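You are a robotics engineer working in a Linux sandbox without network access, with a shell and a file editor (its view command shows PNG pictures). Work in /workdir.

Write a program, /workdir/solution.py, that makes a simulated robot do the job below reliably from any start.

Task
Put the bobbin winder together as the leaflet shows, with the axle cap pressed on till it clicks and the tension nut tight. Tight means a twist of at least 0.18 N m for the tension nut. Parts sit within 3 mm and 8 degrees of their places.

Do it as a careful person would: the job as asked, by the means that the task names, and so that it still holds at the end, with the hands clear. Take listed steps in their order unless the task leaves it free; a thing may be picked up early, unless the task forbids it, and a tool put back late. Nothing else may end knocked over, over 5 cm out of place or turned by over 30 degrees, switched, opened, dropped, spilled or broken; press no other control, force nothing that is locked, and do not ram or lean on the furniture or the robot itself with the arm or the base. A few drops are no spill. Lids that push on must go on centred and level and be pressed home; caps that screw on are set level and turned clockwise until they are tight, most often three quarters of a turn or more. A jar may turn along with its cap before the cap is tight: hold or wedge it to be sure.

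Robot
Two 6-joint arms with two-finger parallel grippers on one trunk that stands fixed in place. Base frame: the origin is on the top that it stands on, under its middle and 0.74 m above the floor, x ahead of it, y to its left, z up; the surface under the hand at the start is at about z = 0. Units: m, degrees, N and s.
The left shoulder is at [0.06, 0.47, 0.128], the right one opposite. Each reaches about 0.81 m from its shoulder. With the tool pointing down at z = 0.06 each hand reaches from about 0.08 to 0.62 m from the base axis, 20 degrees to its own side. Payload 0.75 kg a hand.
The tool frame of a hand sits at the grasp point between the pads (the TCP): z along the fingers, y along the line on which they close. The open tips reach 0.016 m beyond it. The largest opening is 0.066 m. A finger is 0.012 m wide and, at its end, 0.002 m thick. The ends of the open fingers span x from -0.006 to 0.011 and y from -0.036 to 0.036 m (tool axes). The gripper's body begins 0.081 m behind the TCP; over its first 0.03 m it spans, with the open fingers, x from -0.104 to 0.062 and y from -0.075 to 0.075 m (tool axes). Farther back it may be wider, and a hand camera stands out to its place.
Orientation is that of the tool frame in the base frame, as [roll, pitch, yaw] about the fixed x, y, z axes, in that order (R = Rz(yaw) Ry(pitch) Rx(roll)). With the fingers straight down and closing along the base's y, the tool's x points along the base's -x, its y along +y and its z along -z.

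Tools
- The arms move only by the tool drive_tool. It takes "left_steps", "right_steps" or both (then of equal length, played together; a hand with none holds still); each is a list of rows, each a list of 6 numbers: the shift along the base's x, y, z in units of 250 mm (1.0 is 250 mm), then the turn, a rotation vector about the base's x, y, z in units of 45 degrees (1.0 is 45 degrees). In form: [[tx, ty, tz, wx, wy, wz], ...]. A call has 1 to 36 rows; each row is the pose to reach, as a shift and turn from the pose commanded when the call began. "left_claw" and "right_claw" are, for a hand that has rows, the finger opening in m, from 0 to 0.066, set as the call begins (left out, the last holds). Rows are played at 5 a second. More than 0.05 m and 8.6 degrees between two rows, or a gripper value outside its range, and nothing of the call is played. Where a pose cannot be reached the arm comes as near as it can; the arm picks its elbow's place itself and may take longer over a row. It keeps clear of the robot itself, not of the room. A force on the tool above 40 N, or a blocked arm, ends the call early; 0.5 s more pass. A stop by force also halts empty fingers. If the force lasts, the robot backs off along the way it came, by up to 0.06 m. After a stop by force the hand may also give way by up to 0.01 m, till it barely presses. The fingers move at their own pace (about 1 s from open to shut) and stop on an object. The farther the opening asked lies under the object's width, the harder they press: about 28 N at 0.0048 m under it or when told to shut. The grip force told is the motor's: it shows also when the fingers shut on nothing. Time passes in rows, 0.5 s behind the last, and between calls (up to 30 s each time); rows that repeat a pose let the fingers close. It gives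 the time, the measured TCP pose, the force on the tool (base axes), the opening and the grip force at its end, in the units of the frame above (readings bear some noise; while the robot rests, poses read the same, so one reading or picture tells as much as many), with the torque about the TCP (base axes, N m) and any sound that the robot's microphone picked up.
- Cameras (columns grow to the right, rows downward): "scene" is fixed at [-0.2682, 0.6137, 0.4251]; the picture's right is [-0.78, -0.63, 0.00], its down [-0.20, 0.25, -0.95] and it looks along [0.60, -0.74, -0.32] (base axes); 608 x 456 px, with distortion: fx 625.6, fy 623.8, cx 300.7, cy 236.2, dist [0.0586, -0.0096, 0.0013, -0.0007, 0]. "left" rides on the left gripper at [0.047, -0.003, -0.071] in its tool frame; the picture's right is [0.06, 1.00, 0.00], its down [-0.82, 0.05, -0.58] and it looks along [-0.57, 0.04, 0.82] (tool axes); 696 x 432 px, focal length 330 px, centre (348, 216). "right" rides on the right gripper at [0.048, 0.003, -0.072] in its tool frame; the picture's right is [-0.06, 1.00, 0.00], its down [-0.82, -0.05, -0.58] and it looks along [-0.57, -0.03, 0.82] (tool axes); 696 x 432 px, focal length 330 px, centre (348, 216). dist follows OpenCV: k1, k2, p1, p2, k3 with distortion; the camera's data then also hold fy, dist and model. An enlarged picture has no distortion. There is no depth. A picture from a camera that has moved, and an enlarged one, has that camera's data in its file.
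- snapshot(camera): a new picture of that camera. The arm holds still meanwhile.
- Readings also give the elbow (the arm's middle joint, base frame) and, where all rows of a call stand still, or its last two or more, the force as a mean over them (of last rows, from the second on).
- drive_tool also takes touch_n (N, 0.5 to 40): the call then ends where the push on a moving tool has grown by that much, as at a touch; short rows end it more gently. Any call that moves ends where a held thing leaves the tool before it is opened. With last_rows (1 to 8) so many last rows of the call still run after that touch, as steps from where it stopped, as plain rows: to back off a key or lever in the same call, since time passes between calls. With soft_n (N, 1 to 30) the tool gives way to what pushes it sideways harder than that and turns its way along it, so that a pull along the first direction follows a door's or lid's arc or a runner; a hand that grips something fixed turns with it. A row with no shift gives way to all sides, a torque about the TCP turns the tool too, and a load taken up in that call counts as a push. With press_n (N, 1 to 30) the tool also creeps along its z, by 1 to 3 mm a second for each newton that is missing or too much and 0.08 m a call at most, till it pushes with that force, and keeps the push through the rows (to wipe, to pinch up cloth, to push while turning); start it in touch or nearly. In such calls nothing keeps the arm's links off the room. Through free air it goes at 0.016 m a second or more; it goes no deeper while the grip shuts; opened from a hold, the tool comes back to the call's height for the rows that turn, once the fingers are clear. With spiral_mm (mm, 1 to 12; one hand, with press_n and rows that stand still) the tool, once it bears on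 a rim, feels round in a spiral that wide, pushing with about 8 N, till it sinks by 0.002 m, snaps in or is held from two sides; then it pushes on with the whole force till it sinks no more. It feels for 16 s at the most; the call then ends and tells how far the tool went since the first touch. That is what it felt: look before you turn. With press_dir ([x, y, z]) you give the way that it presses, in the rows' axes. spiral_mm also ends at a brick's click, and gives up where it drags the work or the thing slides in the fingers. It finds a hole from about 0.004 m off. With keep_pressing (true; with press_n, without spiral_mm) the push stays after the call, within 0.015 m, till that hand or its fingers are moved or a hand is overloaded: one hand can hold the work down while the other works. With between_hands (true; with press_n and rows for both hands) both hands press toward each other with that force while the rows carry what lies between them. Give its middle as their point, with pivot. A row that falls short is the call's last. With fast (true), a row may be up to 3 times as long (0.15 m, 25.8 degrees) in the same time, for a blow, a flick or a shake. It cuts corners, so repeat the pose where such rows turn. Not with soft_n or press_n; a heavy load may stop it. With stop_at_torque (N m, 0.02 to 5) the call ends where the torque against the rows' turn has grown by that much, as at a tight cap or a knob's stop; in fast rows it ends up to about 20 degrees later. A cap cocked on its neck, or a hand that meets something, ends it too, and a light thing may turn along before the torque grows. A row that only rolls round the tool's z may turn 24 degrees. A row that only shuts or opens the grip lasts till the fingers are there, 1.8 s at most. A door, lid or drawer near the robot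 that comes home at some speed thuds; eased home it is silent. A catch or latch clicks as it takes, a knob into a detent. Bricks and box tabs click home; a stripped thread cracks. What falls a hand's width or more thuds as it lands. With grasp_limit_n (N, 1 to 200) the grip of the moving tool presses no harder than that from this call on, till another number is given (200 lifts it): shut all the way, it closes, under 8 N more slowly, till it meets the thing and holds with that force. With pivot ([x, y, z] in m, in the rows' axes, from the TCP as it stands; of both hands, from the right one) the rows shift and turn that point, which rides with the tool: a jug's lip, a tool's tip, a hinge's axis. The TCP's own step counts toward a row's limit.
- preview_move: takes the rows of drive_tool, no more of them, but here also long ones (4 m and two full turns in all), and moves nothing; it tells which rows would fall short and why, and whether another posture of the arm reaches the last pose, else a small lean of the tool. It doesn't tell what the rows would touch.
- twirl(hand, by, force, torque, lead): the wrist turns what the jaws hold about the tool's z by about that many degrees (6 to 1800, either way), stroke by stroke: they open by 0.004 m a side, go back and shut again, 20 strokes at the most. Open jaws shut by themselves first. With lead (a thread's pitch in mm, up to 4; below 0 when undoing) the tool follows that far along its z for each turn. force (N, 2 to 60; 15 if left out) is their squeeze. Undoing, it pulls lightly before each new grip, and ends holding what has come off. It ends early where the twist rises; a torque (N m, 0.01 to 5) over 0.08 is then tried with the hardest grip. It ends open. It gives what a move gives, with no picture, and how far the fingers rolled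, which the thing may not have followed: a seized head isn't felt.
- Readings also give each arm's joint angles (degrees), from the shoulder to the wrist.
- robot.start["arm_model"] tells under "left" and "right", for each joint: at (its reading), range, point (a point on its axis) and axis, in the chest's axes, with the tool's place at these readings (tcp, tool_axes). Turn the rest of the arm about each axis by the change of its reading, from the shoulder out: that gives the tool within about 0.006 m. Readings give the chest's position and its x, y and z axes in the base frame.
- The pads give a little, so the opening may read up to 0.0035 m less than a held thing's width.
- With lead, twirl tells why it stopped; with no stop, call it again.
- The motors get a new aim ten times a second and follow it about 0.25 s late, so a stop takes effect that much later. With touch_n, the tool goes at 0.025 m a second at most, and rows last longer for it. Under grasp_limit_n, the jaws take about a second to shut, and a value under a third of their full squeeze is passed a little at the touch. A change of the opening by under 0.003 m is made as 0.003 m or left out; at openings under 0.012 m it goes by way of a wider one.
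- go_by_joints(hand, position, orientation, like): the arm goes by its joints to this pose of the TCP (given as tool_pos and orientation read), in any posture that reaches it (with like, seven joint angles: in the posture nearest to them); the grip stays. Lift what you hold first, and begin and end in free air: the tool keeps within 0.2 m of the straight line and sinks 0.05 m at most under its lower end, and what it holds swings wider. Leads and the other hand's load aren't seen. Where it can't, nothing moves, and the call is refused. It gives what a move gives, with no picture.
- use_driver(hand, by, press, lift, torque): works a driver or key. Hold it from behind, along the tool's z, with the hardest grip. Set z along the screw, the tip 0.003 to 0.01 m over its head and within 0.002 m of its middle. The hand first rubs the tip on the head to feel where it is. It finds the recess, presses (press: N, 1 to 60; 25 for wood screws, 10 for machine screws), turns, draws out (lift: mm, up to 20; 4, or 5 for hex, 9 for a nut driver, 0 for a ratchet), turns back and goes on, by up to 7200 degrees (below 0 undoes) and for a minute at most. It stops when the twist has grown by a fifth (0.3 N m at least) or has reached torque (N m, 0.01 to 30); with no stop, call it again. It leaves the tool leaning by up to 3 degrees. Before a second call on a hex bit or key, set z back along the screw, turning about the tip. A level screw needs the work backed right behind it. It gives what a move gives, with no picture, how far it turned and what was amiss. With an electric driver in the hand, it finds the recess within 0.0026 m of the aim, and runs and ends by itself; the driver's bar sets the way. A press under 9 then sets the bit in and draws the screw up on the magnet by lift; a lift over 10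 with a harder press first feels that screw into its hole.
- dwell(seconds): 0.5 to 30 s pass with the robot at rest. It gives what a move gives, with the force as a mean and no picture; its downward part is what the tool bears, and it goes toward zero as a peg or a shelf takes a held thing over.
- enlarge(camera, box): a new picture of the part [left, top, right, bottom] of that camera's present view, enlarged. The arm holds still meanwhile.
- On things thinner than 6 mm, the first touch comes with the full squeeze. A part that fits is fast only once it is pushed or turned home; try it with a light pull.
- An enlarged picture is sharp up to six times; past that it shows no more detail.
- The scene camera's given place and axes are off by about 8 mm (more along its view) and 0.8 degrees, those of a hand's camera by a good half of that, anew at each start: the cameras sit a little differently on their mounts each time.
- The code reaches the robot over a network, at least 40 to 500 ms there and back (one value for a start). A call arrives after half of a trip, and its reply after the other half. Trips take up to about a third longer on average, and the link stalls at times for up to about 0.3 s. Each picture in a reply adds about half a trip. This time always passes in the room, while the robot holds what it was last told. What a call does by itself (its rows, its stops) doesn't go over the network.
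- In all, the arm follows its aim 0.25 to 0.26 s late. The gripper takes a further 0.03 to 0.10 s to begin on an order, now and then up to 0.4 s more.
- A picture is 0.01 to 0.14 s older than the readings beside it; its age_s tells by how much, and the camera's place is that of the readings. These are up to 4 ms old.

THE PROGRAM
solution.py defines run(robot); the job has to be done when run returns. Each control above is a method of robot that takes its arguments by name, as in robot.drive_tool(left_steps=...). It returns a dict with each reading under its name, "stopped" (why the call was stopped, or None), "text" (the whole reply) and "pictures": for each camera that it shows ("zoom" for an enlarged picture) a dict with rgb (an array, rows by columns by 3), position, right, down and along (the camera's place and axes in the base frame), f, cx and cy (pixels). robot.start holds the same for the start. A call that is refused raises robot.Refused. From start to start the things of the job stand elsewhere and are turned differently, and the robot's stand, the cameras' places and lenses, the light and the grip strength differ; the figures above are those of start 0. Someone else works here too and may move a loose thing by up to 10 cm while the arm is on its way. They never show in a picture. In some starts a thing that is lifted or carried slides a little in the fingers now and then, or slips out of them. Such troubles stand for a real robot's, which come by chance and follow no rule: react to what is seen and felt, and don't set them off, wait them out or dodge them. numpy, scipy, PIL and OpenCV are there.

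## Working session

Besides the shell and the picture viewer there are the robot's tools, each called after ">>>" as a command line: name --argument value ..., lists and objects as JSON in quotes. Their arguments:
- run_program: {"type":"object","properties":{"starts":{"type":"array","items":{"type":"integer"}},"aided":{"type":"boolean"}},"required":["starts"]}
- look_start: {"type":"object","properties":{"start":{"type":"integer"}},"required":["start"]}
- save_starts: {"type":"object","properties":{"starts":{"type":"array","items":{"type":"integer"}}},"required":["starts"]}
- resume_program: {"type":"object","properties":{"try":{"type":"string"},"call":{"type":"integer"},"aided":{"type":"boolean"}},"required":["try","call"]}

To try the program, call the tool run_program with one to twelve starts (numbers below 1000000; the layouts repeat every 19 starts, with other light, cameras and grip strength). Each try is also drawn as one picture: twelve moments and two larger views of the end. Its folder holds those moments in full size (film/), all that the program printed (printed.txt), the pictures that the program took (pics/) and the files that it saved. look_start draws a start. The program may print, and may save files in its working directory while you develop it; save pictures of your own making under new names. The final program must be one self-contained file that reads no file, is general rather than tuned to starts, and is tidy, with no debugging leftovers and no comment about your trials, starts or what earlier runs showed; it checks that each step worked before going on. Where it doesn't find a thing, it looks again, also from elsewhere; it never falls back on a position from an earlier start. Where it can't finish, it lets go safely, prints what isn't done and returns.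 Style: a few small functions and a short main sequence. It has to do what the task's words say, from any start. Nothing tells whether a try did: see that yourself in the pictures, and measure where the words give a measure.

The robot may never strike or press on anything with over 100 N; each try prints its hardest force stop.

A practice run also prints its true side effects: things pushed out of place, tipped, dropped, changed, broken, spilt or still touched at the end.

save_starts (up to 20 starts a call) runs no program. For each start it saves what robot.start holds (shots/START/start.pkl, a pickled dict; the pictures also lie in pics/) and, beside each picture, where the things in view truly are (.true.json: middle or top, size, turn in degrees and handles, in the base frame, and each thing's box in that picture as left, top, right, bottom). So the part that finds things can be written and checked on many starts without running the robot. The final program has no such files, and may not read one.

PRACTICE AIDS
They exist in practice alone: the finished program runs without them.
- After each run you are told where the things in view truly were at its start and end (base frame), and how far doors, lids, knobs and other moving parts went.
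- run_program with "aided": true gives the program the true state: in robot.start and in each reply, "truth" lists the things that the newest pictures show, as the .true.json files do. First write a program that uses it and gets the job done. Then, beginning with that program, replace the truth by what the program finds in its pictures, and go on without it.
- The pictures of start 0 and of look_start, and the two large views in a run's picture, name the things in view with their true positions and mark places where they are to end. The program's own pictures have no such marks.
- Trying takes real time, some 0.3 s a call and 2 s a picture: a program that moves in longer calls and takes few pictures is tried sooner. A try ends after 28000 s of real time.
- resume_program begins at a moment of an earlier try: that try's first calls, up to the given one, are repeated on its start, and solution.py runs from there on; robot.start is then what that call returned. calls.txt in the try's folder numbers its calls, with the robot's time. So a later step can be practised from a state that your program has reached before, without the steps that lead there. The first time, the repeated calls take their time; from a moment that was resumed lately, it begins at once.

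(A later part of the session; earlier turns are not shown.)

```bash
cd /workdir && sed -n 620,1200p solution.py
```

```text
        motion = np.eye(4)
        for point, axis, change in list(zip(self.points, self.axes, joints - self.rest))[:count]:
            rotation = spin(axis * change)
            motion = motion @ frame(rotation, point - rotation @ point)
        return motion

    def pose(self, joints):
        return self.link(joints, 6) @ self.tool

    def solve(self, pose):
        """The joint angles for a pose, elbow up and wrist bent down; out of reach, the arm is stretched."""
        axes, upper, fore = self.axes, self.elbow - self.shoulder, self.wrist - self.elbow
        reach, change = carry(pose, self.wrist_in_tool) - self.shoulder, np.zeros(6)
        change[0] = turn_between(axes[0], upper + fore, reach)
        cosine = (reach @ reach - upper @ upper - fore @ fore) / (2 * np.linalg.norm(upper) * np.linalg.norm(fore))
        change[2] = np.arccos(np.clip(cosine, -1, 1)) - turn_between(axes[2], upper, fore)
        change[1] = turn_between(axes[1], upper + spin(axes[2] * change[2]) @ fore, reach @ spin(axes[0] * change[0]))
        hand = self.link(self.rest + change, 3)[:3, :3].T @ pose[:3, :3] @ self.tool[:3, :3].T
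        outward = axes[5] * np.sign(axes[5] @ self.tool[:3, 2])
        change[4] = np.radians(angle(fore, hand @ outward)) - turn_between(axes[4], fore, outward)
        change[3] = turn_between(axes[3], spin(axes[4] * change[4]) @ outward, hand @ outward)
        roll = (spin(axes[3] * change[3]) @ spin(axes[4] * change[4])).T @ hand
        change[5] = turn_between(axes[5], axes[4], roll @ axes[4])
        return (self.rest + change + np.pi) % (2 * np.pi) - np.pi


class Arm:
    """One arm with its hand and camera. Poses are true ones: the readings put right by offsets."""

    def __init__(self, robot, name):
        self.robot, self.name, self.side = robot, name, 1 if name == "left" else -1
        self.chain = Chain(robot.start["arm_model"][name], frame(position=robot.start["chest position"]))
        self.offsets, self.lag = np.zeros(6), np.zeros(6)
        self.load = self.held = None  # the part in the fingers, and its pose in the tool frame
        self.clicked = False
        self.mishaps = []  # the poses in which a step has failed
        self.lookout_sides = cycle((0.2, 0.11, 0.29))  # how far to its side it goes to look round, by turns
        self.note(robot.start)
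        self.command = frame(turn_onto(self.pose[:3, 2], -Z) @ self.pose[:3, :3], self.pose[:3, 3])
        self.sag = self.chain.solve(self.command) - self.joints
        self.lens = robot.start["pictures"][name]
        self.told_mount = inverse(self.pose) @ camera_pose(self.lens)
        self.mount = self.measured_mount(self.lens)

    def measured_mount(self, picture):
        """The camera's pose in the tool frame, from where it sees the open fingers."""
        for _ in range(3):
            view = View(picture, camera_pose(picture))
            fingers = fit_fingers(view, view.camera @ inverse(self.told_mount), self.gap)
            if fingers.share > 0.6:
                return inverse(fingers.pose) @ view.camera
            self.follow(self.route([shifted(self.pose, 0.03 * self.side * Y)]))
            picture = self.ask("snapshot", camera=self.name)["pictures"][self.name]
        raise Trouble(f"the {self.name} camera does not make out the fingers")

    def ask(self, control, **arguments):
        try:
            return getattr(self.robot, control)(**arguments)
        except self.robot.Refused as refusal:
            raise Trouble(f"{control} was refused for the {self.name} arm: {refusal}") from refusal

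    def note(self, reply):
        rotation = Rotation.from_euler("xyz", reply[f"{self.name}_orientation"], degrees=True).as_matrix()
        self.joints = self.chain.solve(frame(rotation, reply[f"{self.name}_tool_pos"]))
        self.gap, self.twist = reply[f"{self.name}_finger_gap"], -rotation[:, 2] @ reply[f"{self.name}_wrist_torque"]
        self.clicked |= any(sound in str(reply.get("heard")) for sound in ("snap", "click"))
        return reply

    @property
    def pose(self):
        return self.pose_at(self.joints)

    def pose_at(self, joints):
        return self.chain.pose(joints + self.offsets)

    def joints_for(self, pose):
        return self.chain.solve(pose) - self.offsets

    def elbow_out(self, joints):
        return self.side * (carry(self.chain.link(joints, 2), self.chain.elbow) - self.chain.shoulder)[1]

    def strain(self, pose):
        """0 for a pose well within the arm's range, 1 at its limit and more beyond it."""
        joints = self.joints_for(pose)
        to_limits = np.degrees(np.minimum(joints - self.chain.limits[:, 0], self.chain.limits[:, 1] - joints))
        reach = np.linalg.norm(carry(pose, self.chain.wrist_in_tool) - self.chain.shoulder)
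        return max(0, *(1 - (to_limits - [1.5, 3, 3, 13, 2, 13]) / 6), 1 + (reach - LONGEST_REACH) / 0.03,
                   self.elbow_out(joints) / ELBOW_ROOM)

    def mishaps_near(self, pose):
        weights = 1, 1, 0.3, 0.08, 0.08, 0.08
        return sum(np.linalg.norm(difference(mishap, pose) * weights) < 0.035 for mishap in self.mishaps)

    def within_reach(self, pose):
        """The pose, drawn in if it lies too far out, or pushed out if the elbow has no room."""
        out = carry(pose, self.chain.wrist_in_tool) - self.chain.shoulder
        beyond = np.linalg.norm(out[:2]) - np.sqrt((LONGEST_REACH + MM) ** 2 - out[2] ** 2)
        pose = shifted(pose, -max(beyond, 0) * unit(out * [1, 1, 0]))
        while self.elbow_out(self.joints_for(pose)) > ELBOW_ROOM + 3 * MM:
            pose = shifted(pose, 2 * MM * unit(out * [1, 1, 0]))
        return pose

    def view_of(self, picture):
        self.joints = self.chain.solve(camera_pose(picture) @ inverse(self.told_mount))
        return View(picture, self.pose @ self.mount, self.pose, self.gap)

    def look(self):
        return self.view_of(self.ask("snapshot", camera=self.name)["pictures"][self.name])

    def look_at(self, point, reach):
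        """An enlarged picture of all within reach of the point."""
        wide = View(self.lens, self.pose @ self.mount)
        half = wide.size / 2 * np.clip(2 * reach * wide.f / wide.depth(point) / wide.size[1], 0.2, 1)
        middle = np.clip(wide.pixels(point), half, wide.size - half)
        box = np.r_[middle - half, middle + half].round().astype(int).tolist()
        return self.view_of(self.ask("enlarge", camera=self.name, box=box)["pictures"]["zoom"])

    def send(self, aims, **options):
        """Plays rows of joint angles. Each joint ends short of its command by its sag and its lag."""
        poses = [self.chain.pose(np.clip(aim + self.sag, *self.chain.limits.T)) for aim in aims]
        first = difference(self.command, poses[0])
        count = int(max(np.linalg.norm(first[:3]) / 0.045, np.linalg.norm(first[3:]) / 0.14)) + 1
        rows = [first * k / count for k in range(1, count)] + [difference(self.command, pose) for pose in poses]
        rows = (rows / np.repeat([0.25, np.pi / 4], 3)).tolist()
        reply = self.note(self.ask("drive_tool", **{f"{self.name}_steps": rows}, **options))
        reply["short"] = reply["stopped"] or "out of reach" in reply["text"]
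        self.command = self.chain.pose(self.joints + self.sag) if reply["short"] else poses[-1]
        self.lag = self.chain.solve(self.command) - self.sag - self.joints
        return reply

    def drive(self, path, free=True, **options):
        """Leads each joint along the path by its play. With free, nothing is touched, so the sag shows."""
        before, lag, aims = self.joints, self.lag, []
        for last, joints in zip([before, *path], path):
            lag = np.where(abs(joints - last) > LEAST_MOVE, np.sign(joints - last) * PLAY, lag)
            aims.append(joints + lag)
        reply = self.send(aims, **options)
        if free and not reply["short"]:
            way = abs(self.joints - before)
            sagged = (self.lag - lag) * (1 - np.exp(-0.5 * (way > np.radians(0.03)) - way.max() / 0.1))
            self.sag, self.lag = self.sag + sagged, self.lag - sagged
        return reply

    def follow(self, path, **options):
        for start in range(0, len(path), 30):
            stopped = self.drive(path[start:start + 30], **options)["stopped"]
            if stopped:
                raise Trouble(f"the {self.name} arm was stopped: {stopped}")

    def route(self, poses, step=0.03):
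        """Rows of joint angles that take the hand straight from pose to pose, turning as its joints allow."""
        rows = [self.joints]
        for pose in map(self.within_reach, poses):
            first, change = rows[-1], self.joints_for(pose) - rows[-1]
            probes = [self.pose_at(first + share * change) for share in np.linspace(0, 1, 5)]
            start, shift = probes[0][:3, 3], pose[:3, 3] - probes[0][:3, 3]
            turning = 4 * max(np.linalg.norm(difference(a, b)[3:]) for a, b in zip(probes, probes[1:]))
            count = int(max(np.linalg.norm(shift) / step, turning / 0.1)) + 1
            way = (frame(self.pose_at(first + share * change)[:3, :3], start + share * shift)
                   for share in np.arange(1, count + 1) / count)
            rows += map(self.joints_for, map(self.within_reach, way))
        return rows[1:]

    def settle(self, pose, within):
        """Goes straight to the pose and corrects till it is within that distance; the height counts a third."""
        def off(pose):
            return np.linalg.norm(difference(pose, aim) * [1, 1, 0.33, 0.03, 0.03, 0.01])

        aim, sag = self.within_reach(pose), self.sag
        if off(pose) > within + 2 * MM:
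            raise Trouble(f"the {self.name} hand cannot reach its place")
        for _ in range(6):
            if off(self.pose) > within:
                self.follow(self.route([aim], 0.015))
        if off(self.pose) > within + 3 * MM:
            self.sag = sag
            self.ease()
            raise Trouble(f"the {self.name} hand does not get to its place")

    def lower(self, pose, step=3 * MM, **options):
        """Goes slowly to a pose where something may be in the way. Tells how far above it the hand stays."""
        path = self.route([pose], step)
        stopped = self.drive(path + path[-1:], free=False, **options)["stopped"]
        if stopped:
            raise Trouble(f"the {self.name} arm was stopped: {stopped}")
        return self.pose[2, 3] - pose[2, 3]

    def sweep(self, poses, **options):
        """Goes through poses a few degrees apart. Tells whether it was stopped on the way."""
        path = [self.joints_for(pose) for pose in poses]
        calls = np.array_split(path, len(path) // 25 + 1)
        return any(self.drive(rows, free=False, **options)["stopped"] for rows in calls)

    def ease(self):
        """Takes back the push that the arm has built up against something."""
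        aim = self.joints + np.clip(self.lag, -PLAY / 2, PLAY / 2)
        self.send([aim, aim])

    def rise(self, by, step=0.01):
        self.follow(self.route([shifted(self.pose, by * Z)], step))

    def set_gap(self, gap):
        self.send([self.joints + self.lag] * 2, **{f"{self.name}_claw": float(min(gap, OPEN))})

    def grips(self, part):
        return -4 * MM < self.gap - part.width < 2.5 * MM


# ---------------------------------------------------------------- the room and the ways through it

CRUISE = 0.125  # the height of the fingertips, or of what they carry, on the way
ROBOT = [(0, 0, 0.05, 0, 0.08), (0, 0, 0.028, 0, 0.6),  # the trunk, and the feet and turrets of the arms
         *((0.06, y, radius, 0, top) for y in (0.47, -0.47) for radius, top in ((0.085, 0.02), (0.06, 0.18)))]
LEAFLET_GAP, LEAFLET_SLOPE, LEAFLET_SIDE = 0.015, 0.3, 0.32  # it stands behind the board and leans away


def box_points(low, high, spacing):
    """Points on the faces of a box."""
    points = np.array(list(product(*(np.linspace(a, b, int((b - a) / spacing) + 2) for a, b in zip(low, high)))))
    return points[((points == low) | (points == high)).any(1)]


@lru_cache
def hand_points(gap):
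    """Points all over the fingers, the gripper's body, the camera and the wrist, in the tool frame."""
    fingers = [(x, side * (gap / 2 / MM + y), 16 - up) for up in (0, 4, 8, 13, 19, 26, 33, 41, 50, 59, 68, 77, 87)
               for x in np.linspace(-1.8 - 0.36 * up, 7.8 + 0.2 * min(up, 40), 3 + up // 14)
               for y in np.linspace(0, min(1.6 + 0.437 * up, 30), 2 + up // 18) for side in (1, -1)]
    return MM * np.vstack([fingers,
                           box_points((-40, -75, -111), (45, 75, -78), 10),
                           box_points((-104, -30, -150), (-40, 30, -78), 11),
                           box_points((30, -25, -125), (72, 25, -63), 11),
                           box_points((-45, -45, -240), (45, 45, -111), 31)])


def part_drums(part, place):
    """Upright drums (x, y, radius, bottom, top) that make up a part at this place."""
    if angle(place[:3, 2], Z) > 15:
        x, y, z = carry(place, part.height / 2 * Z)
        return [(x, y, part.size, 0, z + part.radius)]
    x, y, z = place[:3, 3]
    drums = [(x, y, radius, z + bottom, z + top) for radius, bottom, top in part.drums]
    return drums + (part_drums(HANDLE, place @ frame(position=HANDLE_FOOT)) if part is WHEEL else [])


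def drums_of(places, without=None):
    return [drum for part, place in places if part is not without for drum in part_drums(part, place)]


def beside_plate(base, points):
    """How far the points lie outside the outline of the winder base's plate."""
    return (abs(carry(inverse(base), points))[..., :2] - PLATE[:2] / 2).max(-1)


class Bench:
    """The arms, and what is known of the board, the winder base and the parts."""

    def __init__(self, robot):
        self.arms = [Arm(robot, "left"), Arm(robot, "right")]
        self.board = self.base = None
        self.loose, self.fitted, self.pegs = {}, [], []
        self.offered = set()  # the parts that have been brought over their pins
        self.searched = {part: [] for part in PARTS}  # the spots where each part has been looked for

    def seat(self, part):
        return self.base @ frame(position=part.pin.foot + part.seat * Z)

    def places(self):
        return [*self.loose.items(), *((part, self.seat(part)) for part in self.fitted)]

    def has_room(self, part, pose):
        """Whether the part can be at this pose: not sunk in, not afloat and not where another one is."""
        middle = carry(pose, part.height / 2 * Z)
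        above = pose[2, 3] - resting(part, pose[:3, :3], middle)[2, 3] + middle[2] - self.level(middle)
        others = [carry(place, other.height / 2 * Z) for other, place in self.places() if other is not part]
        return -7 * MM < above < 0.045 and all(np.linalg.norm(middle - other) > 7 * MM for other in others)

    def clicked(self):
        """Whether a click has been heard since a part was last taken."""
        return any(arm.clicked for arm in self.arms)
< truncated lines 281-296 >
...ts(round(gap, 3))), np.transpose(drums)[..., None]
        to_drums = np.maximum(np.hypot(points[:, 0] - x, points[:, 1] - y) - radius, points[:, 2] - top)
        high = points[points[:, 2] > carry(tool, TIP)[2] + 0.015]
        to_plate = (abs(carry(inverse(self.base), points) + PLATE[2] * Z) - PLATE * [0.5, 0.5, 1]).max(1)
        ahead, beside, up = carry(inverse(self.board), high).T
        to_leaflet = np.maximum(BOARD[0] / 2 + LEAFLET_GAP + LEAFLET_SLOPE * up - ahead, abs(beside) - LEAFLET_SIDE)
        to_clutter = np.maximum(BOARD[1] / 2 + 0.09 - abs(beside), up - 0.12)
        body = points[carry(inverse(tool), points)[:, 2] < -0.06]
        over_plate = self.level(carry(tool, TIP)) == PLATE_TOP
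        return min(to_drums.min(), to_leaflet.min(), to_clutter.min(), (body[:, 2] - self.level(body)).min(),
                   np.inf if over_plate else to_plate.min())

    def path_to(self, arm, goal):
        """Rows of joint angles that take the hand up, across and down to the goal."""
        def cruising(pose):
            lowest = min(carry(pose, TIP)[2], (pose @ arm.held)[2, 3] if arm.load else np.inf)
            return shifted(pose, max(CRUISE - lowest, 0) * Z)

        def trouble_on(path):
            poses = [arm.pose_at(joints) for joints in path[::2]]
            return (max(0.02 - min(self.clearance(pose, arm.gap, ROBOT) for pose in poses), 0)
                    + 0.01 * max(max(map(arm.strain, poses)) - 1, 0) + 1e-5 * len(path))

        start, end = cruising(arm.pose), cruising(goal)
        ways = [[start, end, goal]]
        for x, y in ((0.27, 0.2), (0.24, 0.1), (0.32, 0.28)):
            hub = (x, arm.side * y, max(start[2, 3], end[2, 3]))
            ways.append([start, frame(start[:3, :3], hub), frame(end[:3, :3], hub), end, goal])
        return arm.route(ways[0]) if self.board is None else min(map(arm.route, ways), key=trouble_on)

    def go(self, arm, goal, unless_within):
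        if np.linalg.norm(difference(arm.pose, goal) * [1, 1, 1, 0.1, 0.1, 0.1]) > unless_within:
            arm.follow(self.path_to(arm, goal))

    def park(self, arm):
        self.go(arm, frame(pointing_down(-90 * arm.side), (0.3, 0.36 * arm.side, 0.26)), 0.03)

    def travel(self, arm, goal):
        """Takes the other hand out of the way and this one to the goal."""
        self.park(self.arms[arm is self.arms[0]])
        self.go(arm, goal, 0.012)

    def hidden_by(self, without=None):
        """A test for the points that the other parts hide."""
        places = self.places() + [(arm.load, arm.pose @ arm.held) for arm in self.arms if arm.load]
        drums = drums_of(places, without)
        return lambda view, points: behind(points, view.eye, drums)


# ---------------------------------------------------------------- choosing how to take a part and where to put it

YAWS = np.arange(0, 360, 15)
LEANS = (0, 12, -12, 24, -24, 34, -34, 44, -44)
HOVER = 0.045
WIDE, AJAR = 0.02, 0.01  # how much wider than a part the fingers open to take it, and to leave it or where it is tight
ROUND_NUT = NUT.width + 0.012  # the opening with which they turn back round the nut
Plan = namedtuple("Plan", "effort arm yaw lean spare", defaults=[WIDE])


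def easiest(plans):
    """The plan with the least effort, or None if there is none that can be done."""
    return min((plan for plan in plans if np.isfinite(plan.effort)), key=lambda plan: plan.effort, default=None)


def off_the_table(bench, tool, width):
    """The pose, raised if the fingertips would touch what is under them."""
    corners = carry(tool, [TIP + (x * TIP_HALF_WIDTH, y * width / 2, 0) for x in (1, -1) for y in (1, -1)])
    return shifted(tool, max((bench.level(corners) + 0.7 * MM - corners[:, 2]).max(), 0) * Z)


def grasp_pose(bench, part, place, yaw, lean):
    """The hand's pose for taking a part at this place; yaw and lean count in the part's own frame."""
    axes = pointing_down(yaw, lean)
    bite = np.clip((part.grip - part.tips - TIP_HALF_WIDTH * abs(axes[2, 0])) / max(-axes[2, 2], 0.2), 0, 11 * MM)
    return off_the_table(bench, place @ frame(axes, part.grip * Z - axes @ (TIP - bite * Z)), part.width)


def effort(bench, arm, tool, gap, drums, rise):
    """How awkward a pose is that the hand comes down to from so high above it; infinite if it can't."""
    if abs(tool[2, 1]) > 0.25 or tool[2, 2] > -0.6:
        return np.inf
    strain = arm.strain(tool)
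    if strain > 1 or arm.strain(shifted(tool, rise * Z)) > 1.1:
        return np.inf
    clearance = bench.clearance(tool, gap, drums)
    if clearance < MM:
        return np.inf
    return strain ** 2 + 2 * strain ** 10 + 4 * max(1 - clearance / 0.012, 0) ** 2 + 3 * arm.mishaps_near(tool)


def share_hidden(arm, tool, point, drums):
    """How much of a small thing at the point the drums round it hide from the hand's camera."""
    others = [drum for drum in drums if np.hypot(*(drum[:2] - point[:2])) > 3 * MM]
    return behind(circle(point, 0.012, 8)[:, :3], carry(tool, arm.mount[:3, 3]), others).mean()


def taking_effort(bench, arm, part, place, yaw, lean, spare=WIDE):
    tool, drums = grasp_pose(bench, part, place, yaw, lean), bench.drums(without=part)
    handle = part_drums(part, place)[len(part.drums):]
    cost = effort(bench, arm, tool, min(part.width + spare, OPEN), drums + handle, HOVER)
    if np.isfinite(cost):
        cost += 12 * share_hidden(arm, tool, carry(place, part.grip * Z), drums) + 0.1 * abs(arm.joints_for(tool)[5])
    return cost


def beside(bench, pin):
    """The drums of everything but this pin and what is on it."""
    return [drum for drum in bench.drums() if np.hypot(*(drum[:2] - carry(bench.base, pin.foot)[:2])) > MM]


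def leaving_effort(bench, arm, part, goal, held):
    """As effort, for leaving the held part at the goal. What lies right under the goal is no obstacle."""
    drums = [drum for drum in bench.drums(without=part) if np.hypot(*(drum[:2] - goal[:2, 3])) > MM]
    return effort(bench, arm, goal @ inverse(held), part.width + AJAR, drums, part.pin.top - part.seat + 5 * MM)


def turning_cost(part, yaw):
    """The wheel is to have its handle where the leaflet shows it; the other parts are round."""
    return (part is WHEEL) * (yaw % 360 != 0) * (6 + abs(wrapped(yaw)) / 30)


def best_plan(bench, part, place, goal, turns=YAWS):
    """The easiest way for one hand to take a part from its place to the goal, turned by one of the turns."""
    plans = []
    for lean, arm in product(LEANS, bench.arms):
        leaning = (lean / 20) ** 2 + 0.3 * (lean < 0)
        if any(plan.effort < leaning for plan in plans):
            continue
        taking = {yaw: taking_effort(bench, arm, part, place, yaw, lean) for yaw in YAWS}
        if np.isfinite(min(taking.values())):
            holds = {yaw: inverse(grasp_pose(bench, part, goal, yaw, lean)) @ goal for yaw in YAWS}
            leaving = {yaw: leaving_effort(bench, arm, part, goal, held) for yaw, held in holds.items()}
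            plans += [Plan(leaning + taking[yaw] + leaving[(yaw + by) % 360] + turning_cost(part, by), arm, yaw, lean)
                      for yaw, by in product(YAWS, turns)]
    return easiest(plans)


def best_pick(bench, part, place):
    """The easiest way to take a part as nearly from its top as may be."""
    ways = product(bench.arms, YAWS, range(-176, 177, 8), (WIDE, AJAR))
    return easiest(Plan(taking_effort(bench, arm, part, place, yaw, lean, spare) + abs(lean) / 8 - 200 * spare,
                        arm, yaw, lean, spare) for arm, yaw, lean, spare in ways)


def best_rest(bench, arm):
    """The hand's pose that leaves its load on a free spot, as nearly upright as may be, or None if there is none."""
    part, drums = arm.load, bench.drums(without=arm.load)
    rotations = [pointing_down(yaw, lean) @ arm.held[:3, :3] for yaw, lean in product(YAWS, LEANS)]
    options = [(angle(rotation[:, 2], Z) / 4 + rank / 4, resting(part, rotation, spot))
               for rank, spot in enumerate(free_spots(bench, part)[:8]) for rotation in rotations]
    least, best = np.inf, None
    for cost, place in sorted(options, key=lambda option: option[0]):
        if cost < least:
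            tool = off_the_table(bench, place @ inverse(arm.held), part.width)
            cost += effort(bench, arm, tool, part.width + AJAR, drums, 0.03) + 0.1 * abs(arm.joints_for(tool)[5])
            cost += (part is WHEEL) * angle(place[:3, 0], bench.base[:3, 0]) / 60
            least, best = min((least, best), (cost, tool), key=lambda option: option[0])
    return best


def base_in_sight(bench, arm, tool):
    """How many samples of the base's outline the camera would see past the fingers and their load."""
    view = View(arm.lens, tool @ arm.mount, tool, arm.gap)
    drums = part_drums(arm.load, tool @ arm.held) if arm.load else []
    outline = partial(base_outline, fitted=bench.fitted)
    return len(placed_outline(view, outline, bench.base, lambda _, points: behind(points, view.eye, drums))[0])


def clear_views(bench, arm, tool):
    """Poses for seeing the base: this one unless too much is hidden, then near ones that face other ways."""
    def cost(pose):
        away = np.linalg.norm(arm.joints_for(pose) - arm.joints_for(tool))
        return 3 * max(arm.strain(pose), 0.9) + away / 2 - min(base_in_sight(bench, arm, pose), 160) / 60

    given = [tool] * (base_in_sight(bench, arm, tool) > 90)
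    yield from given
    near = (frame(pointing_down(yaw, lean), tool[:3, 3] + (x, y, 0.01))
            for yaw, lean, x, y in product(YAWS[::2], (-20, 0, 20), (-0.08, 0, 0.08), (-0.08, 0, 0.08)))
    for pose in sorted((pose for pose in near if np.isfinite(effort(bench, arm, pose, arm.gap, ROBOT, 0))), key=cost):
        if all(angle(pose[:3, 1], other[:3, 1]) > 40 for other in given):
            given.append(pose)
            yield pose


def best_turn(bench, arm, goal):
    """How to turn the held part at the goal so that the hand gets there with ease and sees much of the base."""
    def cost(yaw):
        tool = spun(goal, yaw) @ inverse(arm.held)
        return (leaving_effort(bench, arm, arm.load, spun(goal, yaw), arm.held) + turning_cost(arm.load, yaw)
                + 0.1 * abs(arm.joints_for(tool)[5] - arm.joints[5])
                - base_in_sight(bench, arm, shifted(tool, 0.1 * Z)) / 150)

    least, yaw = min((cost(yaw), yaw) for yaw in YAWS)
    return yaw if np.isfinite(least) else None


def free_spots(bench, part):
    """Places on the board with room for the part and the fingers, those that both hands reach best first."""
    grid = carry(bench.board, list(product(np.arange(-0.12, 0.13, 0.03), np.arange(-0.24, 0.25, 0.03), [BOARD[2]])))
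    x, y, radius, _, _ = np.transpose(bench.drums(without=part))[..., None]
    room = np.minimum((np.hypot(grid[:, 0] - x, grid[:, 1] - y) - radius).min(0), beside_plate(bench.base, grid))
    return sorted(grid[room > part.size + 0.025], key=lambda spot: np.hypot(spot[0] - 0.28, spot[1]))


def pressing_pose(bench, yaw, lean, above=0.0):
    """The shut hand with its fingertips, or their lower edge if it leans, on the middle of the axle cap."""
    axes = pointing_down(yaw, lean)
    touch = TIP - TIP_HALF_WIDTH * np.sign(axes[2, 0].round(3)) * X
    return frame(axes, carry(bench.seat(CAP), (CAP.height + above) * Z) - axes @ touch)


def best_press(bench):
    """The easiest way to press on the axle cap."""
    drums, plans = beside(bench, AXLE), []
    for arm, yaw, lean in product(bench.arms, YAWS, LEANS):
        tool = pressing_pose(bench, yaw, lean)
        cost = effort(bench, arm, tool, 0.0, drums, HOVER) + (lean / 15) ** 2 + 0.1 * abs(arm.joints_for(tool)[5])
        plans.append(Plan(cost, arm, yaw, lean))
    return easiest(plans)


def nut_pose(bench, yaw, lean):
    """The hand with the nut's rim between its pads and its fingertips just above the discs."""
    axes = pointing_down(yaw, lean)
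    return frame(axes, carry(bench.seat(NUT), 0.011 * Z) - axes @ (2 * MM, 0, 9 * MM))


def best_stroke(bench):
    """The longest clockwise sweep round the stud that a hand can make with little lean; its yaw is a list."""
    yaws, drums, plans = np.arange(360, 0, -7.5), beside(bench, STUD), []
    for arm, lean in product(bench.arms, (0, 8, -8, 14, -14, 20, -20, 26, -26, 32, -32, 40, -40)):
        efforts = [effort(bench, arm, nut_pose(bench, yaw, lean), ROUND_NUT, drums, 0.02) for yaw in yaws]
        for free, run in groupby(2 * list(zip(yaws, efforts)), key=lambda pair: pair[1] < 0.8):
            run, costs = zip(*run)
            if free and len(run) > 4:
                plans.append(Plan(np.mean(costs) + abs(lean) / 20 - len(run) / 8, arm, run, lean))
    return easiest(plans)


# ---------------------------------------------------------------- looking round

LOOKOUTS = ((0.34, 30), (0.26, 25), (0.32, -5), (0.26, -15))  # x and lean of a hand that looks down from high up
Sighting = namedtuple("Sighting", "arm joints base spread")  # the base's pose in the camera's frame


def good(found, share=0.6, count=60):
    return found.share >= share and found.count >= count


def look_round(bench, arm):
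    """Pictures from high above the arm's half of the table, each with its joint angles."""
    shots, y = [], next(arm.lookout_sides)
    for x, lean in LOOKOUTS:
        bench.travel(arm, frame(pointing_down(180, lean), (x, arm.side * y, 0.31)))
        shots.append((arm.look(), arm.joints))
    return shots


def views_from_above(bench):
    return [view for arm in bench.arms for view, _ in look_round(bench, arm)]


def looking_pose(arm, point, yaw, lean, distance):
    """The hand's pose in which its camera has the point at this distance, a little above the fingertips."""
    axes = pointing_down(yaw, lean)
    return frame(axes, point - axes @ (distance * turn(Y, -20) @ Z + arm.mount[:3, 3]))


def sighting_of(bench, arm, view, joints):
    """A list with the sighting of the base in this picture, or an empty one."""
    found = fit_base([view], bench.base, 0.015, 4.0)
    return [Sighting(arm, joints, inverse(view.camera) @ found.pose, found.spread)] if good(found, 0.7, 100) else []


def calibrate(bench, sightings):
    """Finds the joint offsets and camera tilts with which all sightings show the base level and in one place."""
    mounts = {arm: arm.mount for arm in bench.arms}
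    start = upright(sightings[-1].arm.pose_at(sightings[-1].joints) @ sightings[-1].arm.mount @ sightings[-1].base)
    doubts = np.r_[np.radians([1.5, 0.7, 0.7, 2.5, 2.5, 2.5, 0.4, 0.4, 0.4] * 2), 0.05, 0.05, 0.2]
    noise = np.diag(np.repeat([0.5 * MM, np.radians(0.15)], 3) ** 2)
    weights = [np.linalg.inv(np.linalg.cholesky(sighting.spread + noise)) for sighting in sightings]

    def adopt(values):
        for arm, own in zip(bench.arms, values[:18].reshape(2, 9)):
            arm.offsets, arm.mount = own[:6], turned(mounts[arm], spin(own[6:]), TIP)
        bench.base = frame(spin(values[20] * Z) @ start[:3, :3], (*(start[:2, 3] + values[18:20]), PLATE_TOP))
```

```bash
cd /workdir && sed -n 1200,1776p solution.py
```

```text
        bench.base = frame(spin(values[20] * Z) @ start[:3, :3], (*(start[:2, 3] + values[18:20]), PLATE_TOP))

    def errors(unknowns):
        adopt(unknowns * doubts)
        return np.concatenate([unknowns] + [weight @ difference(bench.base, arm.pose_at(joints) @ arm.mount @ base)
                                            for weight, (arm, joints, base, _) in zip(weights, sightings)])

    solution = least_squares(errors, np.zeros(21), loss="soft_l1", f_scale=2.0)
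    adopt(solution.x * doubts)


def sight_base(bench, arm, shots):
    """Sightings of the base in these pictures and in closer ones from three sides."""
    for view, _ in sorted(shots, key=lambda shot: -(shot[0].teal > 0.12)[~shot[0].blind].sum()):
        found = find_base(view) if bench.base is None else fit_base([view], bench.base, 0.025, 5.0)
        if good(found, 0.7, 120):
            bench.base = found.pose
            break
    if bench.base is None:
        return []
    sightings = [sighting for shot in shots for sighting in sighting_of(bench, arm, *shot)]
    for yaw in (-170, -90, -10):
        poses = [looking_pose(arm, bench.base[:3, 3], arm.side * yaw + aside, lean, 0.23)
                 for aside, lean in product((0, 25, -25, 50, -50), (20, 10, 30, 0, -10))]
        bench.travel(arm, min(poses, key=lambda pose: max(arm.strain(pose), 0.5)))
        view = arm.look()
        sightings += sighting_of(bench, arm, view, arm.joints)
    return sightings


def sight_board(bench, views):
    """Finds the board in these pictures from above or in new ones. Gives the pictures that show it."""
    for _ in range(3):
        board = find_board(views, bench.base)
        if good(board, 0.5, 150):
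            bench.board = upright(board.pose)
            return views
        views = views_from_above(bench)
    raise Trouble("the board was not found")


def survey(bench):
    """Calibrates both arms on the winder base and finds the board. Gives the pictures from above."""
    shots, sightings = {}, []
    for arm in bench.arms * 3:
        if sum(sighting.arm is arm for sighting in sightings) < 3:
            shots[arm] = look_round(bench, arm)
            sightings += sight_base(bench, arm, shots[arm])
    if not all(sum(sighting.arm is arm for sighting in sightings) >= 2 for arm in bench.arms):
        raise Trouble("the winder base was not found")
    calibrate(bench, sightings)
    for arm in bench.arms:
        for view, joints in shots[arm]:
            view.place(arm.pose_at(joints), arm.mount)
    return sight_board(bench, [view for arm in bench.arms for view, _ in shots[arm]])


# ---------------------------------------------------------------- measuring things from near by

SEAT_DOUBT = 2.3 * MM  # how far the measured height of a part on its pin may be off


def vantages(bench, point):
    """Arms and poses for seeing the point at a slant, each from another side, the easiest first."""
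    drums, options = bench.drums(), []
    for arm, yaw, lean in product(bench.arms, YAWS[::2], (-25, -12, 0, 15, 30, 45)):
        pose = looking_pose(arm, point, yaw, lean, 0.2)
        eye = carry(pose, arm.mount[:3, 3])
        cost = (effort(bench, arm, pose, OPEN, drums, 0) + abs(angle(eye - point, Z) - 32) / 12
                + 8 * share_hidden(arm, pose, point, drums) + 0.3 * abs(arm.joints_for(pose)[5]))
        options += [(cost, arm, pose, eye - point)] * bool(np.isfinite(cost))
    while options:
        _, arm, pose, ray = min(options, key=lambda option: option[0])
        yield arm, pose
        options = [option for option in options if angle(option[3], ray) > 30]


def measure(bench, arm, part, guess, shift, tilt):
    """The part's pose from an enlarged picture, or None if it is not near the guess."""
    view = arm.look_at(carry(guess, part.height / 2 * Z), part.size + 2 * np.max(shift))
    found = fit_part(view, part, guess, shift, tilt, bench.hidden_by(without=part))
    if not good(found, 0.4, 30):
        return None
    return find_handle(view, found.pose) if part is WHEEL and arm.load is None else found.pose


def look_over(bench):
    """Finds the base anew, wherever it is, in pictures from above. Gives these pictures."""
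    views = views_from_above(bench)

    def fitted(guess, shift):
        yaw = heading(guess[:3, 0]) + 180 * (guess[:3, 0] @ bench.base[:3, 0] < 0)
        level = frame(turn(Z, yaw), (*guess[:2, 3], PLATE_TOP))
        return fit_base(views, level, shift, (0.1, 0.1, 3.0), bench.fitted, bench.hidden_by())

    found = fitted(bench.base, 3 * MM)
    if not good(found, 0.8):
        found = best_of([found] + [fitted(find_base(view, bench.fitted).pose, 8 * MM) for view in views])
    if not good(found, 0.5, 150):
        raise Trouble("the winder base was not found")
    bench.base = found.pose
    return views


def measure_base(bench, arm, pin, tool):
    """Brings the base's pose up to date from wide pictures and close ones of the pin, taken at or near this pose."""
    seen = False
    for pose in islice(clear_views(bench, arm, tool), 3):
        bench.travel(arm, pose)
        views = [arm.look(), arm.look_at(carry(bench.base, pin.foot + pin.top / 2 * Z), 0.06)]
        for shift, most_doubt in ((3 * MM, 3 * MM), (0.012, 1.5 * MM)):
            found = fit_base(views, bench.base, shift, (0.4, 0.4, 4.0), bench.fitted, bench.hidden_by())
            doubt = np.sqrt(np.diag(found.spread)[:3].max())
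            if good(found) and doubt < most_doubt and abs(found.pose[2, 3] - PLATE_TOP) < 6 * MM:
                bench.base, seen = found.pose, True
                if doubt < MM:
                    return
                break
    if not seen:
        look_over(bench)
        raise Trouble("the winder base was not seen where it had been")


def place_on_pin(bench, part, expected=0.0, arm=None):
    """The part's pose on its pin, counted from its seat, or None. One that is seen askew there counts as loose.

    An arm that has just left the part looks first.
    """
    lowest, highest = -min(part.height / 3, SEAT_DOUBT), part.play + SEAT_DOUBT
    for arm, vantage in chain([(arm, None)] if arm else [], islice(vantages(bench, bench.seat(part)[:3, 3]), 2)):
        arm.set_gap(OPEN)
        if vantage is not None:
            measure_base(bench, arm, part.pin, vantage)
            bench.travel(arm, vantage)
        pose = measure(bench, arm, part, shifted(bench.seat(part), expected * Z), 2.5 * MM, 4.0)
        if pose is not None:
            place = inverse(bench.seat(part)) @ pose
            x, y, height = place[:3, 3]
            if np.hypot(x, y) < 2.5 * MM and angle(place[:3, 2], Z) < 6 and lowest < height < highest:
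                bench.loose.pop(part, None)
                return place
            if height > 0:
                bench.loose[part] = pose
    return None


# ---------------------------------------------------------------- finding parts on the table

CELL = 2 * MM
TINT_AXES = np.array([(1, -1, 0), (0, 1, -1), (1 / 6, 1 / 6, 1 / 6)], np.float32)


def table_maps(bench, views):
    """Points all over the table and, for each view, their tints and which of them it shows."""
    grid = np.stack(np.meshgrid(np.arange(-0.16, 0.62, CELL), np.arange(-0.54, 0.54, CELL), [0.0]), -1)[:, :, 0]
    level = bench.level(grid)
    grid[..., 2] = level + 0.01
    known = [(x, y, radius + 2 * MM, 0, top) for x, y, radius, _, top in drums_of(bench.places())]
    maps = []
    for view in views:
        shown = binary_erosion(view.shows(grid), iterations=2) & (unit(view.eye - grid)[..., 2] > 0.5)
        shown[shown] = ~behind(grid[shown], view.eye, known)
        if (shown & (level == BOARD[2])).sum() > 1000:
            logs = np.log(cv2.GaussianBlur(sample(view.colour, view.pixels(grid)), (0, 0), 1.2) + 12)
            maps.append(((logs - np.median(logs[shown & (level == BOARD[2])], axis=0)) @ TINT_AXES.T, shown))
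    return grid, maps


def likeness(part, maps, reach):
    """For each point of the table, how much it has the part's tint and differs from all that is so many cells away."""
    scores, counts = 0.0, 0.5
    for tints, shown in maps:
        around = [np.where(np.roll(shown, step, (0, 1)),
                           np.linalg.norm(tints - np.roll(tints, step, (0, 1)), axis=2), 0.08)
                  for step in circle(0, reach, 16)[:, :2].round().astype(int)]
        contrast = np.partition(around, 1, axis=0)[1]
        unlike = np.min([np.linalg.norm(tints - tint, axis=2) for tint in part.tints], axis=0)
        scores += shown * contrast / (contrast + 0.12) / (1 + (unlike / 0.22) ** 4)
        counts += shown
    return scores / counts


def spots_like(bench, part, grid, maps):
    """The places where the part may be, the likeliest first."""
    reach = (part.size + 8 * MM) / CELL
    scores = cv2.GaussianBlur(np.zeros(grid.shape[:2]) + likeness(part, maps, reach), (0, 0), part.radius / 2 / CELL)
    x, y, _ = np.moveaxis(grid, -1, 0)
    ahead, beside, _ = np.moveaxis(carry(inverse(bench.board), grid), -1, 0)
    scores[(ahead > BOARD[0] / 2 + 0.01) | (abs(beside) > 0.39) | (x < 0.01)] *= 0.35
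    scores[ahead > BOARD[0] / 2 + 0.04] = 0
    for spot in bench.searched[part]:
        scores[np.linalg.norm(grid - spot, axis=2) < 0.02] *= 0.6
    for drum in set(bench.drums()) - set(bench.pegs):
        scores[np.hypot(x - drum[0], y - drum[1]) < drum[2] + 4 * MM] = 0
    peaks = (scores == maximum_filter(scores, int(1.3 * reach))) & (scores > 0.05)
    return grid[peaks][np.argsort(-scores[peaks])]


def standing_or_lying(part, pose):
    """A measured pose, put exactly on end if it is nearly so."""
    axis = pose[:3, 2]
    if min(angle(axis, Z), angle(axis, -Z)) > 8:
        return pose
    return turned(pose, turn_onto(axis, np.sign(axis[2]) * Z), carry(pose, part.grip * Z))


def telling(found):
    """Whether a fit has edges all round it, and not just along some straight lines."""
    return good(found, 0.38, 45) and found.least_share > 0.27


def agree(part, a, b):
    middles = [carry(found.pose, part.height / 2 * Z) for found in (a, b)]
    return np.linalg.norm(np.subtract(*middles)) < 7 * MM and angle(a.pose[:3, 2], b.pose[:3, 2]) < 10


def identify(bench, suspects, point):
    """Looks closely at a point for one of these parts. A doubtful fit has to hold in a picture from another side."""
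    guesses, views, hidden = [], [], bench.hidden_by()
    for arm, vantage in islice(vantages(bench, point), 3):
        arm.set_gap(OPEN)
        bench.travel(arm, vantage)
        view = arm.look_at(point, max(part.size for part in suspects) * 1.3 + 0.01)
        new = [(view, part, found) for part in suspects for found in ways_to_lie(view, part, point - 0.01 * Z, hidden)]
        new = [guess for guess in new if telling(guess[2]) and bench.has_room(guess[1], guess[2].pose)]
        sure = [(merit(found), view, part, found) for _, part, found in new
                if found.share > 0.72 and angle(found.pose[:3, 2], Z) < 8]
        for (own, part, found), other in [] if sure else chain(product(guesses, [view]), product(new, views)):
            again = fit_part(other, part, found.pose, 2 * MM, 3.0, hidden)
            if telling(again) and agree(part, found, again) and found.share + again.share > 0.95:
                sure.append((merit(found) + merit(again), own, part, found))
        if sure:
            _, view, part, found = max(sure, key=lambda entry: entry[0])
            return note_place(bench, part, find_handle(view, found.pose) if part is WHEEL else found.pose)
        guesses, views = guesses + new, views + [view]
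        if len(views) > 1 and not guesses:
            return


def note_place(bench, part, pose):
    """Notes where a part lies, with its y level if it is round, and the peg that it stands on."""
    pose = standing_or_lying(part, pose)
    if part is not WHEEL and abs(pose[2, 2]) < 0.999:
        across = np.cross(Z, pose[:3, 2]) @ pose[:3, :3]
        pose = spun(pose, heading(across) - 90)
    bench.loose[part] = pose
    if pose[2, 2] > 0.999 and pose[2, 3] > bench.level(pose[:3, 3]) + 4 * MM:
        bench.pegs.append((*pose[:2, 3], 0.007, 0, pose[2, 3] + 0.012))


def find_parts(bench, views, most):
    """For each part whose place is not known, looks closely at so many spots in these pictures that are like it."""
    def missing():
        return [part for part in PARTS if part not in bench.loose and part not in bench.fitted]

    grid, maps = table_maps(bench, views)
    for part in sorted(missing(), key=lambda part: -part.size):
        for point in spots_like(bench, part, grid, maps)[:most] if part in missing() else ():
            alike = [other for other in missing() if other.tints is part.tints and other.rings is not part.rings]
            bench.searched[part].append(point)
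            with suppress(Trouble):
                identify(bench, [part] + alike, point)
            if part in bench.loose:
                break


# ---------------------------------------------------------------- taking parts and fitting them

STIFF, TIGHT, MARGIN = 0.13, 0.18, 0.07  # N m; the margin is for the unsteady friction of the wrist
PROBE = 8 * MM  # how far under a pin's tip a part is sent to feel whether it has gone on


def in_hand(bench, arm):
    """Measures anew how the part lies in the fingers, and checks that they still have it where they took it."""
    part = arm.load
    for shift, tilt in ((2.5 * MM, 4.0), (6 * MM, 15.0)) if arm.gap > 2 * MM else ():
        pose = measure(bench, arm, part, arm.pose @ arm.held, shift, tilt)
        if pose is not None:
            arm.held = inverse(arm.pose) @ pose
            if arm.grips(part):
                return
    raise Trouble(f"the {part.name} is not in the fingers as it was")


def take(bench, part, plan):
    """Comes down on the part, looking twice on the way, and lifts it."""
    arm = plan.arm

    def grasp(above=0.0):
        return shifted(grasp_pose(bench, part, bench.loose[part], plan.yaw, plan.lean), above * Z)

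    def look_again(shift):
        pose = measure(bench, arm, part, bench.loose.pop(part), shift, 3.0)
        if pose is None:
            raise Trouble(f"the {part.name} is not where it was")
        bench.loose[part] = standing_or_lying(part, pose)

    arm.set_gap(part.width + plan.spare)
    bench.travel(arm, grasp(HOVER))
    look_again(np.array([6, 6, 4]) * MM)
    arm.follow(arm.route([grasp(0.025), grasp(5 * MM)], 0.012))
    look_again(2 * MM)
    arm.settle(grasp(), 0.9 * MM)
    held = inverse(arm.pose) @ bench.loose.pop(part)
    arm.set_gap(0)
    if not arm.grips(part):
        raise Trouble(f"the fingers missed the {part.name}")
    arm.load, arm.held = part, shifted(held, -carry(held, part.grip * Z)[1] * Y)
    for each in bench.arms:
        each.clicked = False
    arm.rise(0.03, 0.006)
    in_hand(bench, arm)


def let_go(arm, width):
    arm.ease()
    arm.load = None
    arm.set_gap(width + AJAR)
    arm.rise(0.05)


def set_down(bench, arm):
    """Leaves what the hand holds on a free spot."""
    part, tool = arm.load, best_rest(bench, arm)
    if tool is None:
        raise Trouble(f"there is no room for the {part.name}")
    place = tool @ arm.held
    bench.travel(arm, shifted(tool, 0.04 * Z))
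    arm.settle(shifted(tool, 0.025 * Z), 3 * MM)
    arm.lower(shifted(tool, -MM * Z))
    let_go(arm, part.width)
    identify(bench, [part], np.r_[carry(place, part.height / 2 * Z)[:2], BOARD[2] + 0.01])


def slip_on(bench, arm):
    """Brings the held part over its pin, feels round for the pin's tip and slides the part down it."""
    part, top = arm.load, arm.load.pin.top
    yaw = best_turn(bench, arm, bench.seat(part))
    if yaw is None:
        raise Trouble(f"the {part.name} lies badly in the fingers")

    def at(height, aside=(0, 0, 0)):
        return spun(bench.seat(part), yaw) @ frame(position=(height - part.seat) * Z + aside) @ inverse(arm.held)

    measure_base(bench, arm, part.pin, at(top + 0.07))
    bench.travel(arm, at(top + 0.07))
    in_hand(bench, arm)
    bench.offered.add(part)
    arm.follow(arm.route([at(top + 0.025), at(top + 6 * MM)], 0.012))
    for count in range(14):
        aside = turn(Z, 137.5 * count) @ X * 0.78 * MM * np.sqrt(max(count - 1, 0))
        in_hand(bench, arm)
        arm.settle(at(top + 2.5 * MM, aside), 0.6 * MM)
        short = arm.lower(at(top - PROBE, aside))
        if short < 0.55 * PROBE:
            arm.lower(at(part.seat + part.play + max(0.5 * MM - part.tips, 0)), 5 * MM)
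            return let_go(arm, part.width)
        arm.follow(arm.route([at(top + 6 * MM)], 4 * MM))
    raise Trouble(f"the {part.name} does not go onto its pin")


def come_down(bench, arm, pin, gap, pose):
    """Measures the base from above and brings the empty hand down to a pose by this pin, which pose() gives."""
    arm.set_gap(OPEN)
    measure_base(bench, arm, pin, shifted(pose(), 0.07 * Z))
    bench.travel(arm, shifted(pose(), 0.07 * Z))
    arm.set_gap(gap)
    arm.follow(arm.route([shifted(pose(), above * Z) for above in (0.02, 3 * MM)], 0.012))
    arm.settle(pose(), 0.9 * MM)


def turn_wheel(bench, yaws):
    """Takes the wheel on its axle by the hub and turns it through these yaws. Gives the arm used, if any can."""
    def grasp(yaw):
        return grasp_pose(bench, WHEEL, spun(bench.seat(WHEEL), yaw), plan.yaw, plan.lean)

    plan = best_plan(bench, WHEEL, spun(bench.seat(WHEEL), yaws[0]), spun(bench.seat(WHEEL), yaws[-1]), turns=[0])
    if plan is None:
        return None
    come_down(bench, plan.arm, AXLE, WHEEL.width + plan.spare, partial(grasp, yaws[0]))
    plan.arm.set_gap(0)
    if plan.arm.grips(WHEEL):
        plan.arm.sweep(map(grasp, yaws))
    let_go(plan.arm, WHEEL.width)
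    return plan.arm


def press_cap(bench):
    """Presses on the cap with the shut fingertips, harder each time, till it clicks. Gives the arm used."""
    plan = best_press(bench)
    if plan is None:
        raise Trouble("no hand can press the axle cap where it is")
    arm, yaw, lean = plan.arm, plan.yaw, plan.lean
    come_down(bench, arm, AXLE, 0, partial(pressing_pose, bench, yaw, lean, 6 * MM))
    for depth in (6, 10, 13, 16, 19, 22):
        reply = arm.drive(arm.route([pressing_pose(bench, yaw, lean, -depth * MM)], 3 * MM), free=False)
        arm.ease()
        if arm.clicked or reply["stopped"]:
            break
    arm.rise(0.05)
    if not arm.clicked:
        raise Trouble("the axle cap did not click")
    return arm


def turn_nut(arm, stroke, frictions):
    """Turns the gripped nut through the stroke, noting what the wrist's friction takes. Tells whether it gets stiff."""
    for poses in np.array_split(stroke, len(stroke) // 6 + 1):
        stopped = arm.sweep(poses, stop_at_torque=0.09)
        if stopped or arm.twist - np.median(frictions) > STIFF or not arm.grips(NUT):
            return True
        frictions.append(arm.twist)
    return False


def holding_twist(arm, steps, friction):
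    """Turns the gripped nut on in small steps till it is well past the mark. Gives the most twist that it bore."""
    most = 0.0
    for pose in steps:
        arm.sweep([pose])
        most = max(most, arm.twist - friction)
        if most > TIGHT + MARGIN or not arm.grips(NUT):
            break
    return most


def grip_anew(arm, stroke):
    """Turns the open fingers back to the stroke's start and shuts them on the nut. Gives the wrist's friction."""
    reached = min(range(len(stroke)), key=lambda k: angle(stroke[k][:3, 1], arm.pose[:3, 1]))
    if abs(difference(stroke[reached], arm.pose)[:3]).max() > 8 * MM:
        raise Trouble("the fingers have come off the tension nut")
    arm.follow([arm.joints_for(pose) for pose in stroke[reached::-1]])
    friction = -arm.twist
    arm.settle(stroke[0], 0.8 * MM)
    arm.set_gap(0)
    if not arm.grips(NUT):
        raise Trouble("the fingers missed the tension nut")
    return friction


def screw_down(bench):
    """Turns the nut clockwise, stroke by stroke, till two or more fresh grips find it tight. Gives the arm used."""
    plan = best_stroke(bench)
    if plan is None:
        raise Trouble("no hand can turn the tension nut where it is")
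    arm, yaws, lean = plan.arm, plan.yaw, plan.lean
    come_down(bench, arm, STUD, ROUND_NUT, partial(nut_pose, bench, yaws[len(yaws) // 2], lean))
    stroke = [nut_pose(bench, yaw, lean) for yaw in yaws]
    steps = [nut_pose(bench, yaws[0] - by, lean) for by in range(6, 34, 3)]
    frictions, stiff, excess = [], False, 0.0
    for _ in range(14 + 400 // len(yaws)):
        frictions.append(grip_anew(arm, stroke))
        if stiff:
            twist = holding_twist(arm, steps, np.median(frictions))
            stiff, excess = twist > STIFF, excess + np.clip(twist - TIGHT, 0, MARGIN)
        else:
            stiff, excess = turn_nut(arm, stroke[1:], frictions), 0.0
        if excess > 1.9 * MARGIN:
            let_go(arm, NUT.width)
            return arm
        arm.ease()
        arm.set_gap(ROUND_NUT)
    raise Trouble("the tension nut does not come tight")


# ---------------------------------------------------------------- the steps of the leaflet

TRIES = 10  # for each part


def free_hands(bench):
    """Lifts empty hands clear and sets down what is still held."""
    for arm in bench.arms:
        if arm.load:
            arm.set_gap(0)
            with suppress(Trouble):
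                in_hand(bench, arm)
        if arm.load and arm.gap > 2 * MM:
            set_down(bench, arm)
        elif arm.load or carry(arm.pose, TIP)[2] < CRUISE - 0.03:
            let_go(arm, arm.gap)


def look_for(bench, part):
    """Looks for a part that has gone astray: on its pin, where it may have fallen, and all over the table."""
    views = look_over(bench)
    if part in bench.offered and place_on_pin(bench, part, part.play) is not None:
        bench.fitted.append(part)
    find_parts(bench, views, 12)


def put_on(bench, part):
    """Takes the part to its pin or, if no hand can do that in one go, to a better place."""
    plan = best_plan(bench, part, bench.loose[part], bench.seat(part))
    if plan is None:
        plan = best_pick(bench, part, bench.loose[part])
        if plan is None:
            del bench.loose[part]
            raise Trouble(f"no hand can take the {part.name}")
        take(bench, part, plan)
        return set_down(bench, plan.arm)
    take(bench, part, plan)
    slip_on(bench, plan.arm)
    place = place_on_pin(bench, part, part.play, plan.arm)
    if place is None:
        raise Trouble(f"the {part.name} does not sit right")
    bench.fitted.append(part)
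    if part is WHEEL:
        aim_handle(bench, place)


def aim_handle(bench, place):
    """Turns the wheel on its axle, by up to 60 degrees a grip, till its handle points as in the leaflet."""
    for _ in range(5):
        astray = heading(place[:3, 0])
        yaws = np.linspace(astray, astray - np.clip(astray, -60, 60), 12)
        if abs(astray) <= 5 or not (arm := turn_wheel(bench, yaws)):
            break
        place = place_on_pin(bench, WHEEL, 0.0, arm)
        if place is None:
            bench.fitted.remove(WHEEL)
            raise Trouble("the crank wheel does not sit right")
    if abs(heading(place[:3, 0])) > 8:
        print("The crank handle points another way than in the leaflet.")


def fasten(bench, part):
    """Presses the cap home unless it has clicked already, and screws the nut down."""
    if part is NUT or part is CAP and not bench.clicked():
        place = place_on_pin(bench, part, 0.0, screw_down(bench) if part is NUT else press_cap(bench))
        if place is None:
            bench.fitted.remove(part)
        if place is None or place[2, 3] > SEAT_DOUBT:
            raise Trouble(f"the {part.name} is not right down")


def fit_on(bench, part):
    """Does one step of the leaflet. After a mishap it goes on from what it then finds."""
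    for _ in range(TRIES):
        try:
            free_hands(bench)
            if part not in bench.loose and part not in bench.fitted:
                look_for(bench, part)
            if part in bench.loose:
                put_on(bench, part)
            if part in bench.fitted:
                return fasten(bench, part)
        except Trouble as trouble:
            print(f"{trouble}; trying again")
            for arm in bench.arms:
                arm.mishaps.append(arm.pose)
    raise Trouble(f"the {part.name} could not be fitted")


def withdraw(bench):
    """Leaves nothing in the hands and takes them clear of the work."""
    with suppress(Trouble):
        free_hands(bench)
    for arm in bench.arms:
        with suppress(Trouble):
            bench.park(arm)


def run(robot):
    bench, left = None, list(PARTS)
    try:
        bench = Bench(robot)
        find_parts(bench, survey(bench), 7)
        while left:
            fit_on(bench, left[0])
            left.pop(0)
    except Trouble as trouble:
        print(f"Stopped: {trouble}. Not done: {', '.join(part.name for part in left)}.")
    if bench:
        withdraw(bench)
    if not left:
        print("The bobbin winder is put together.")
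```

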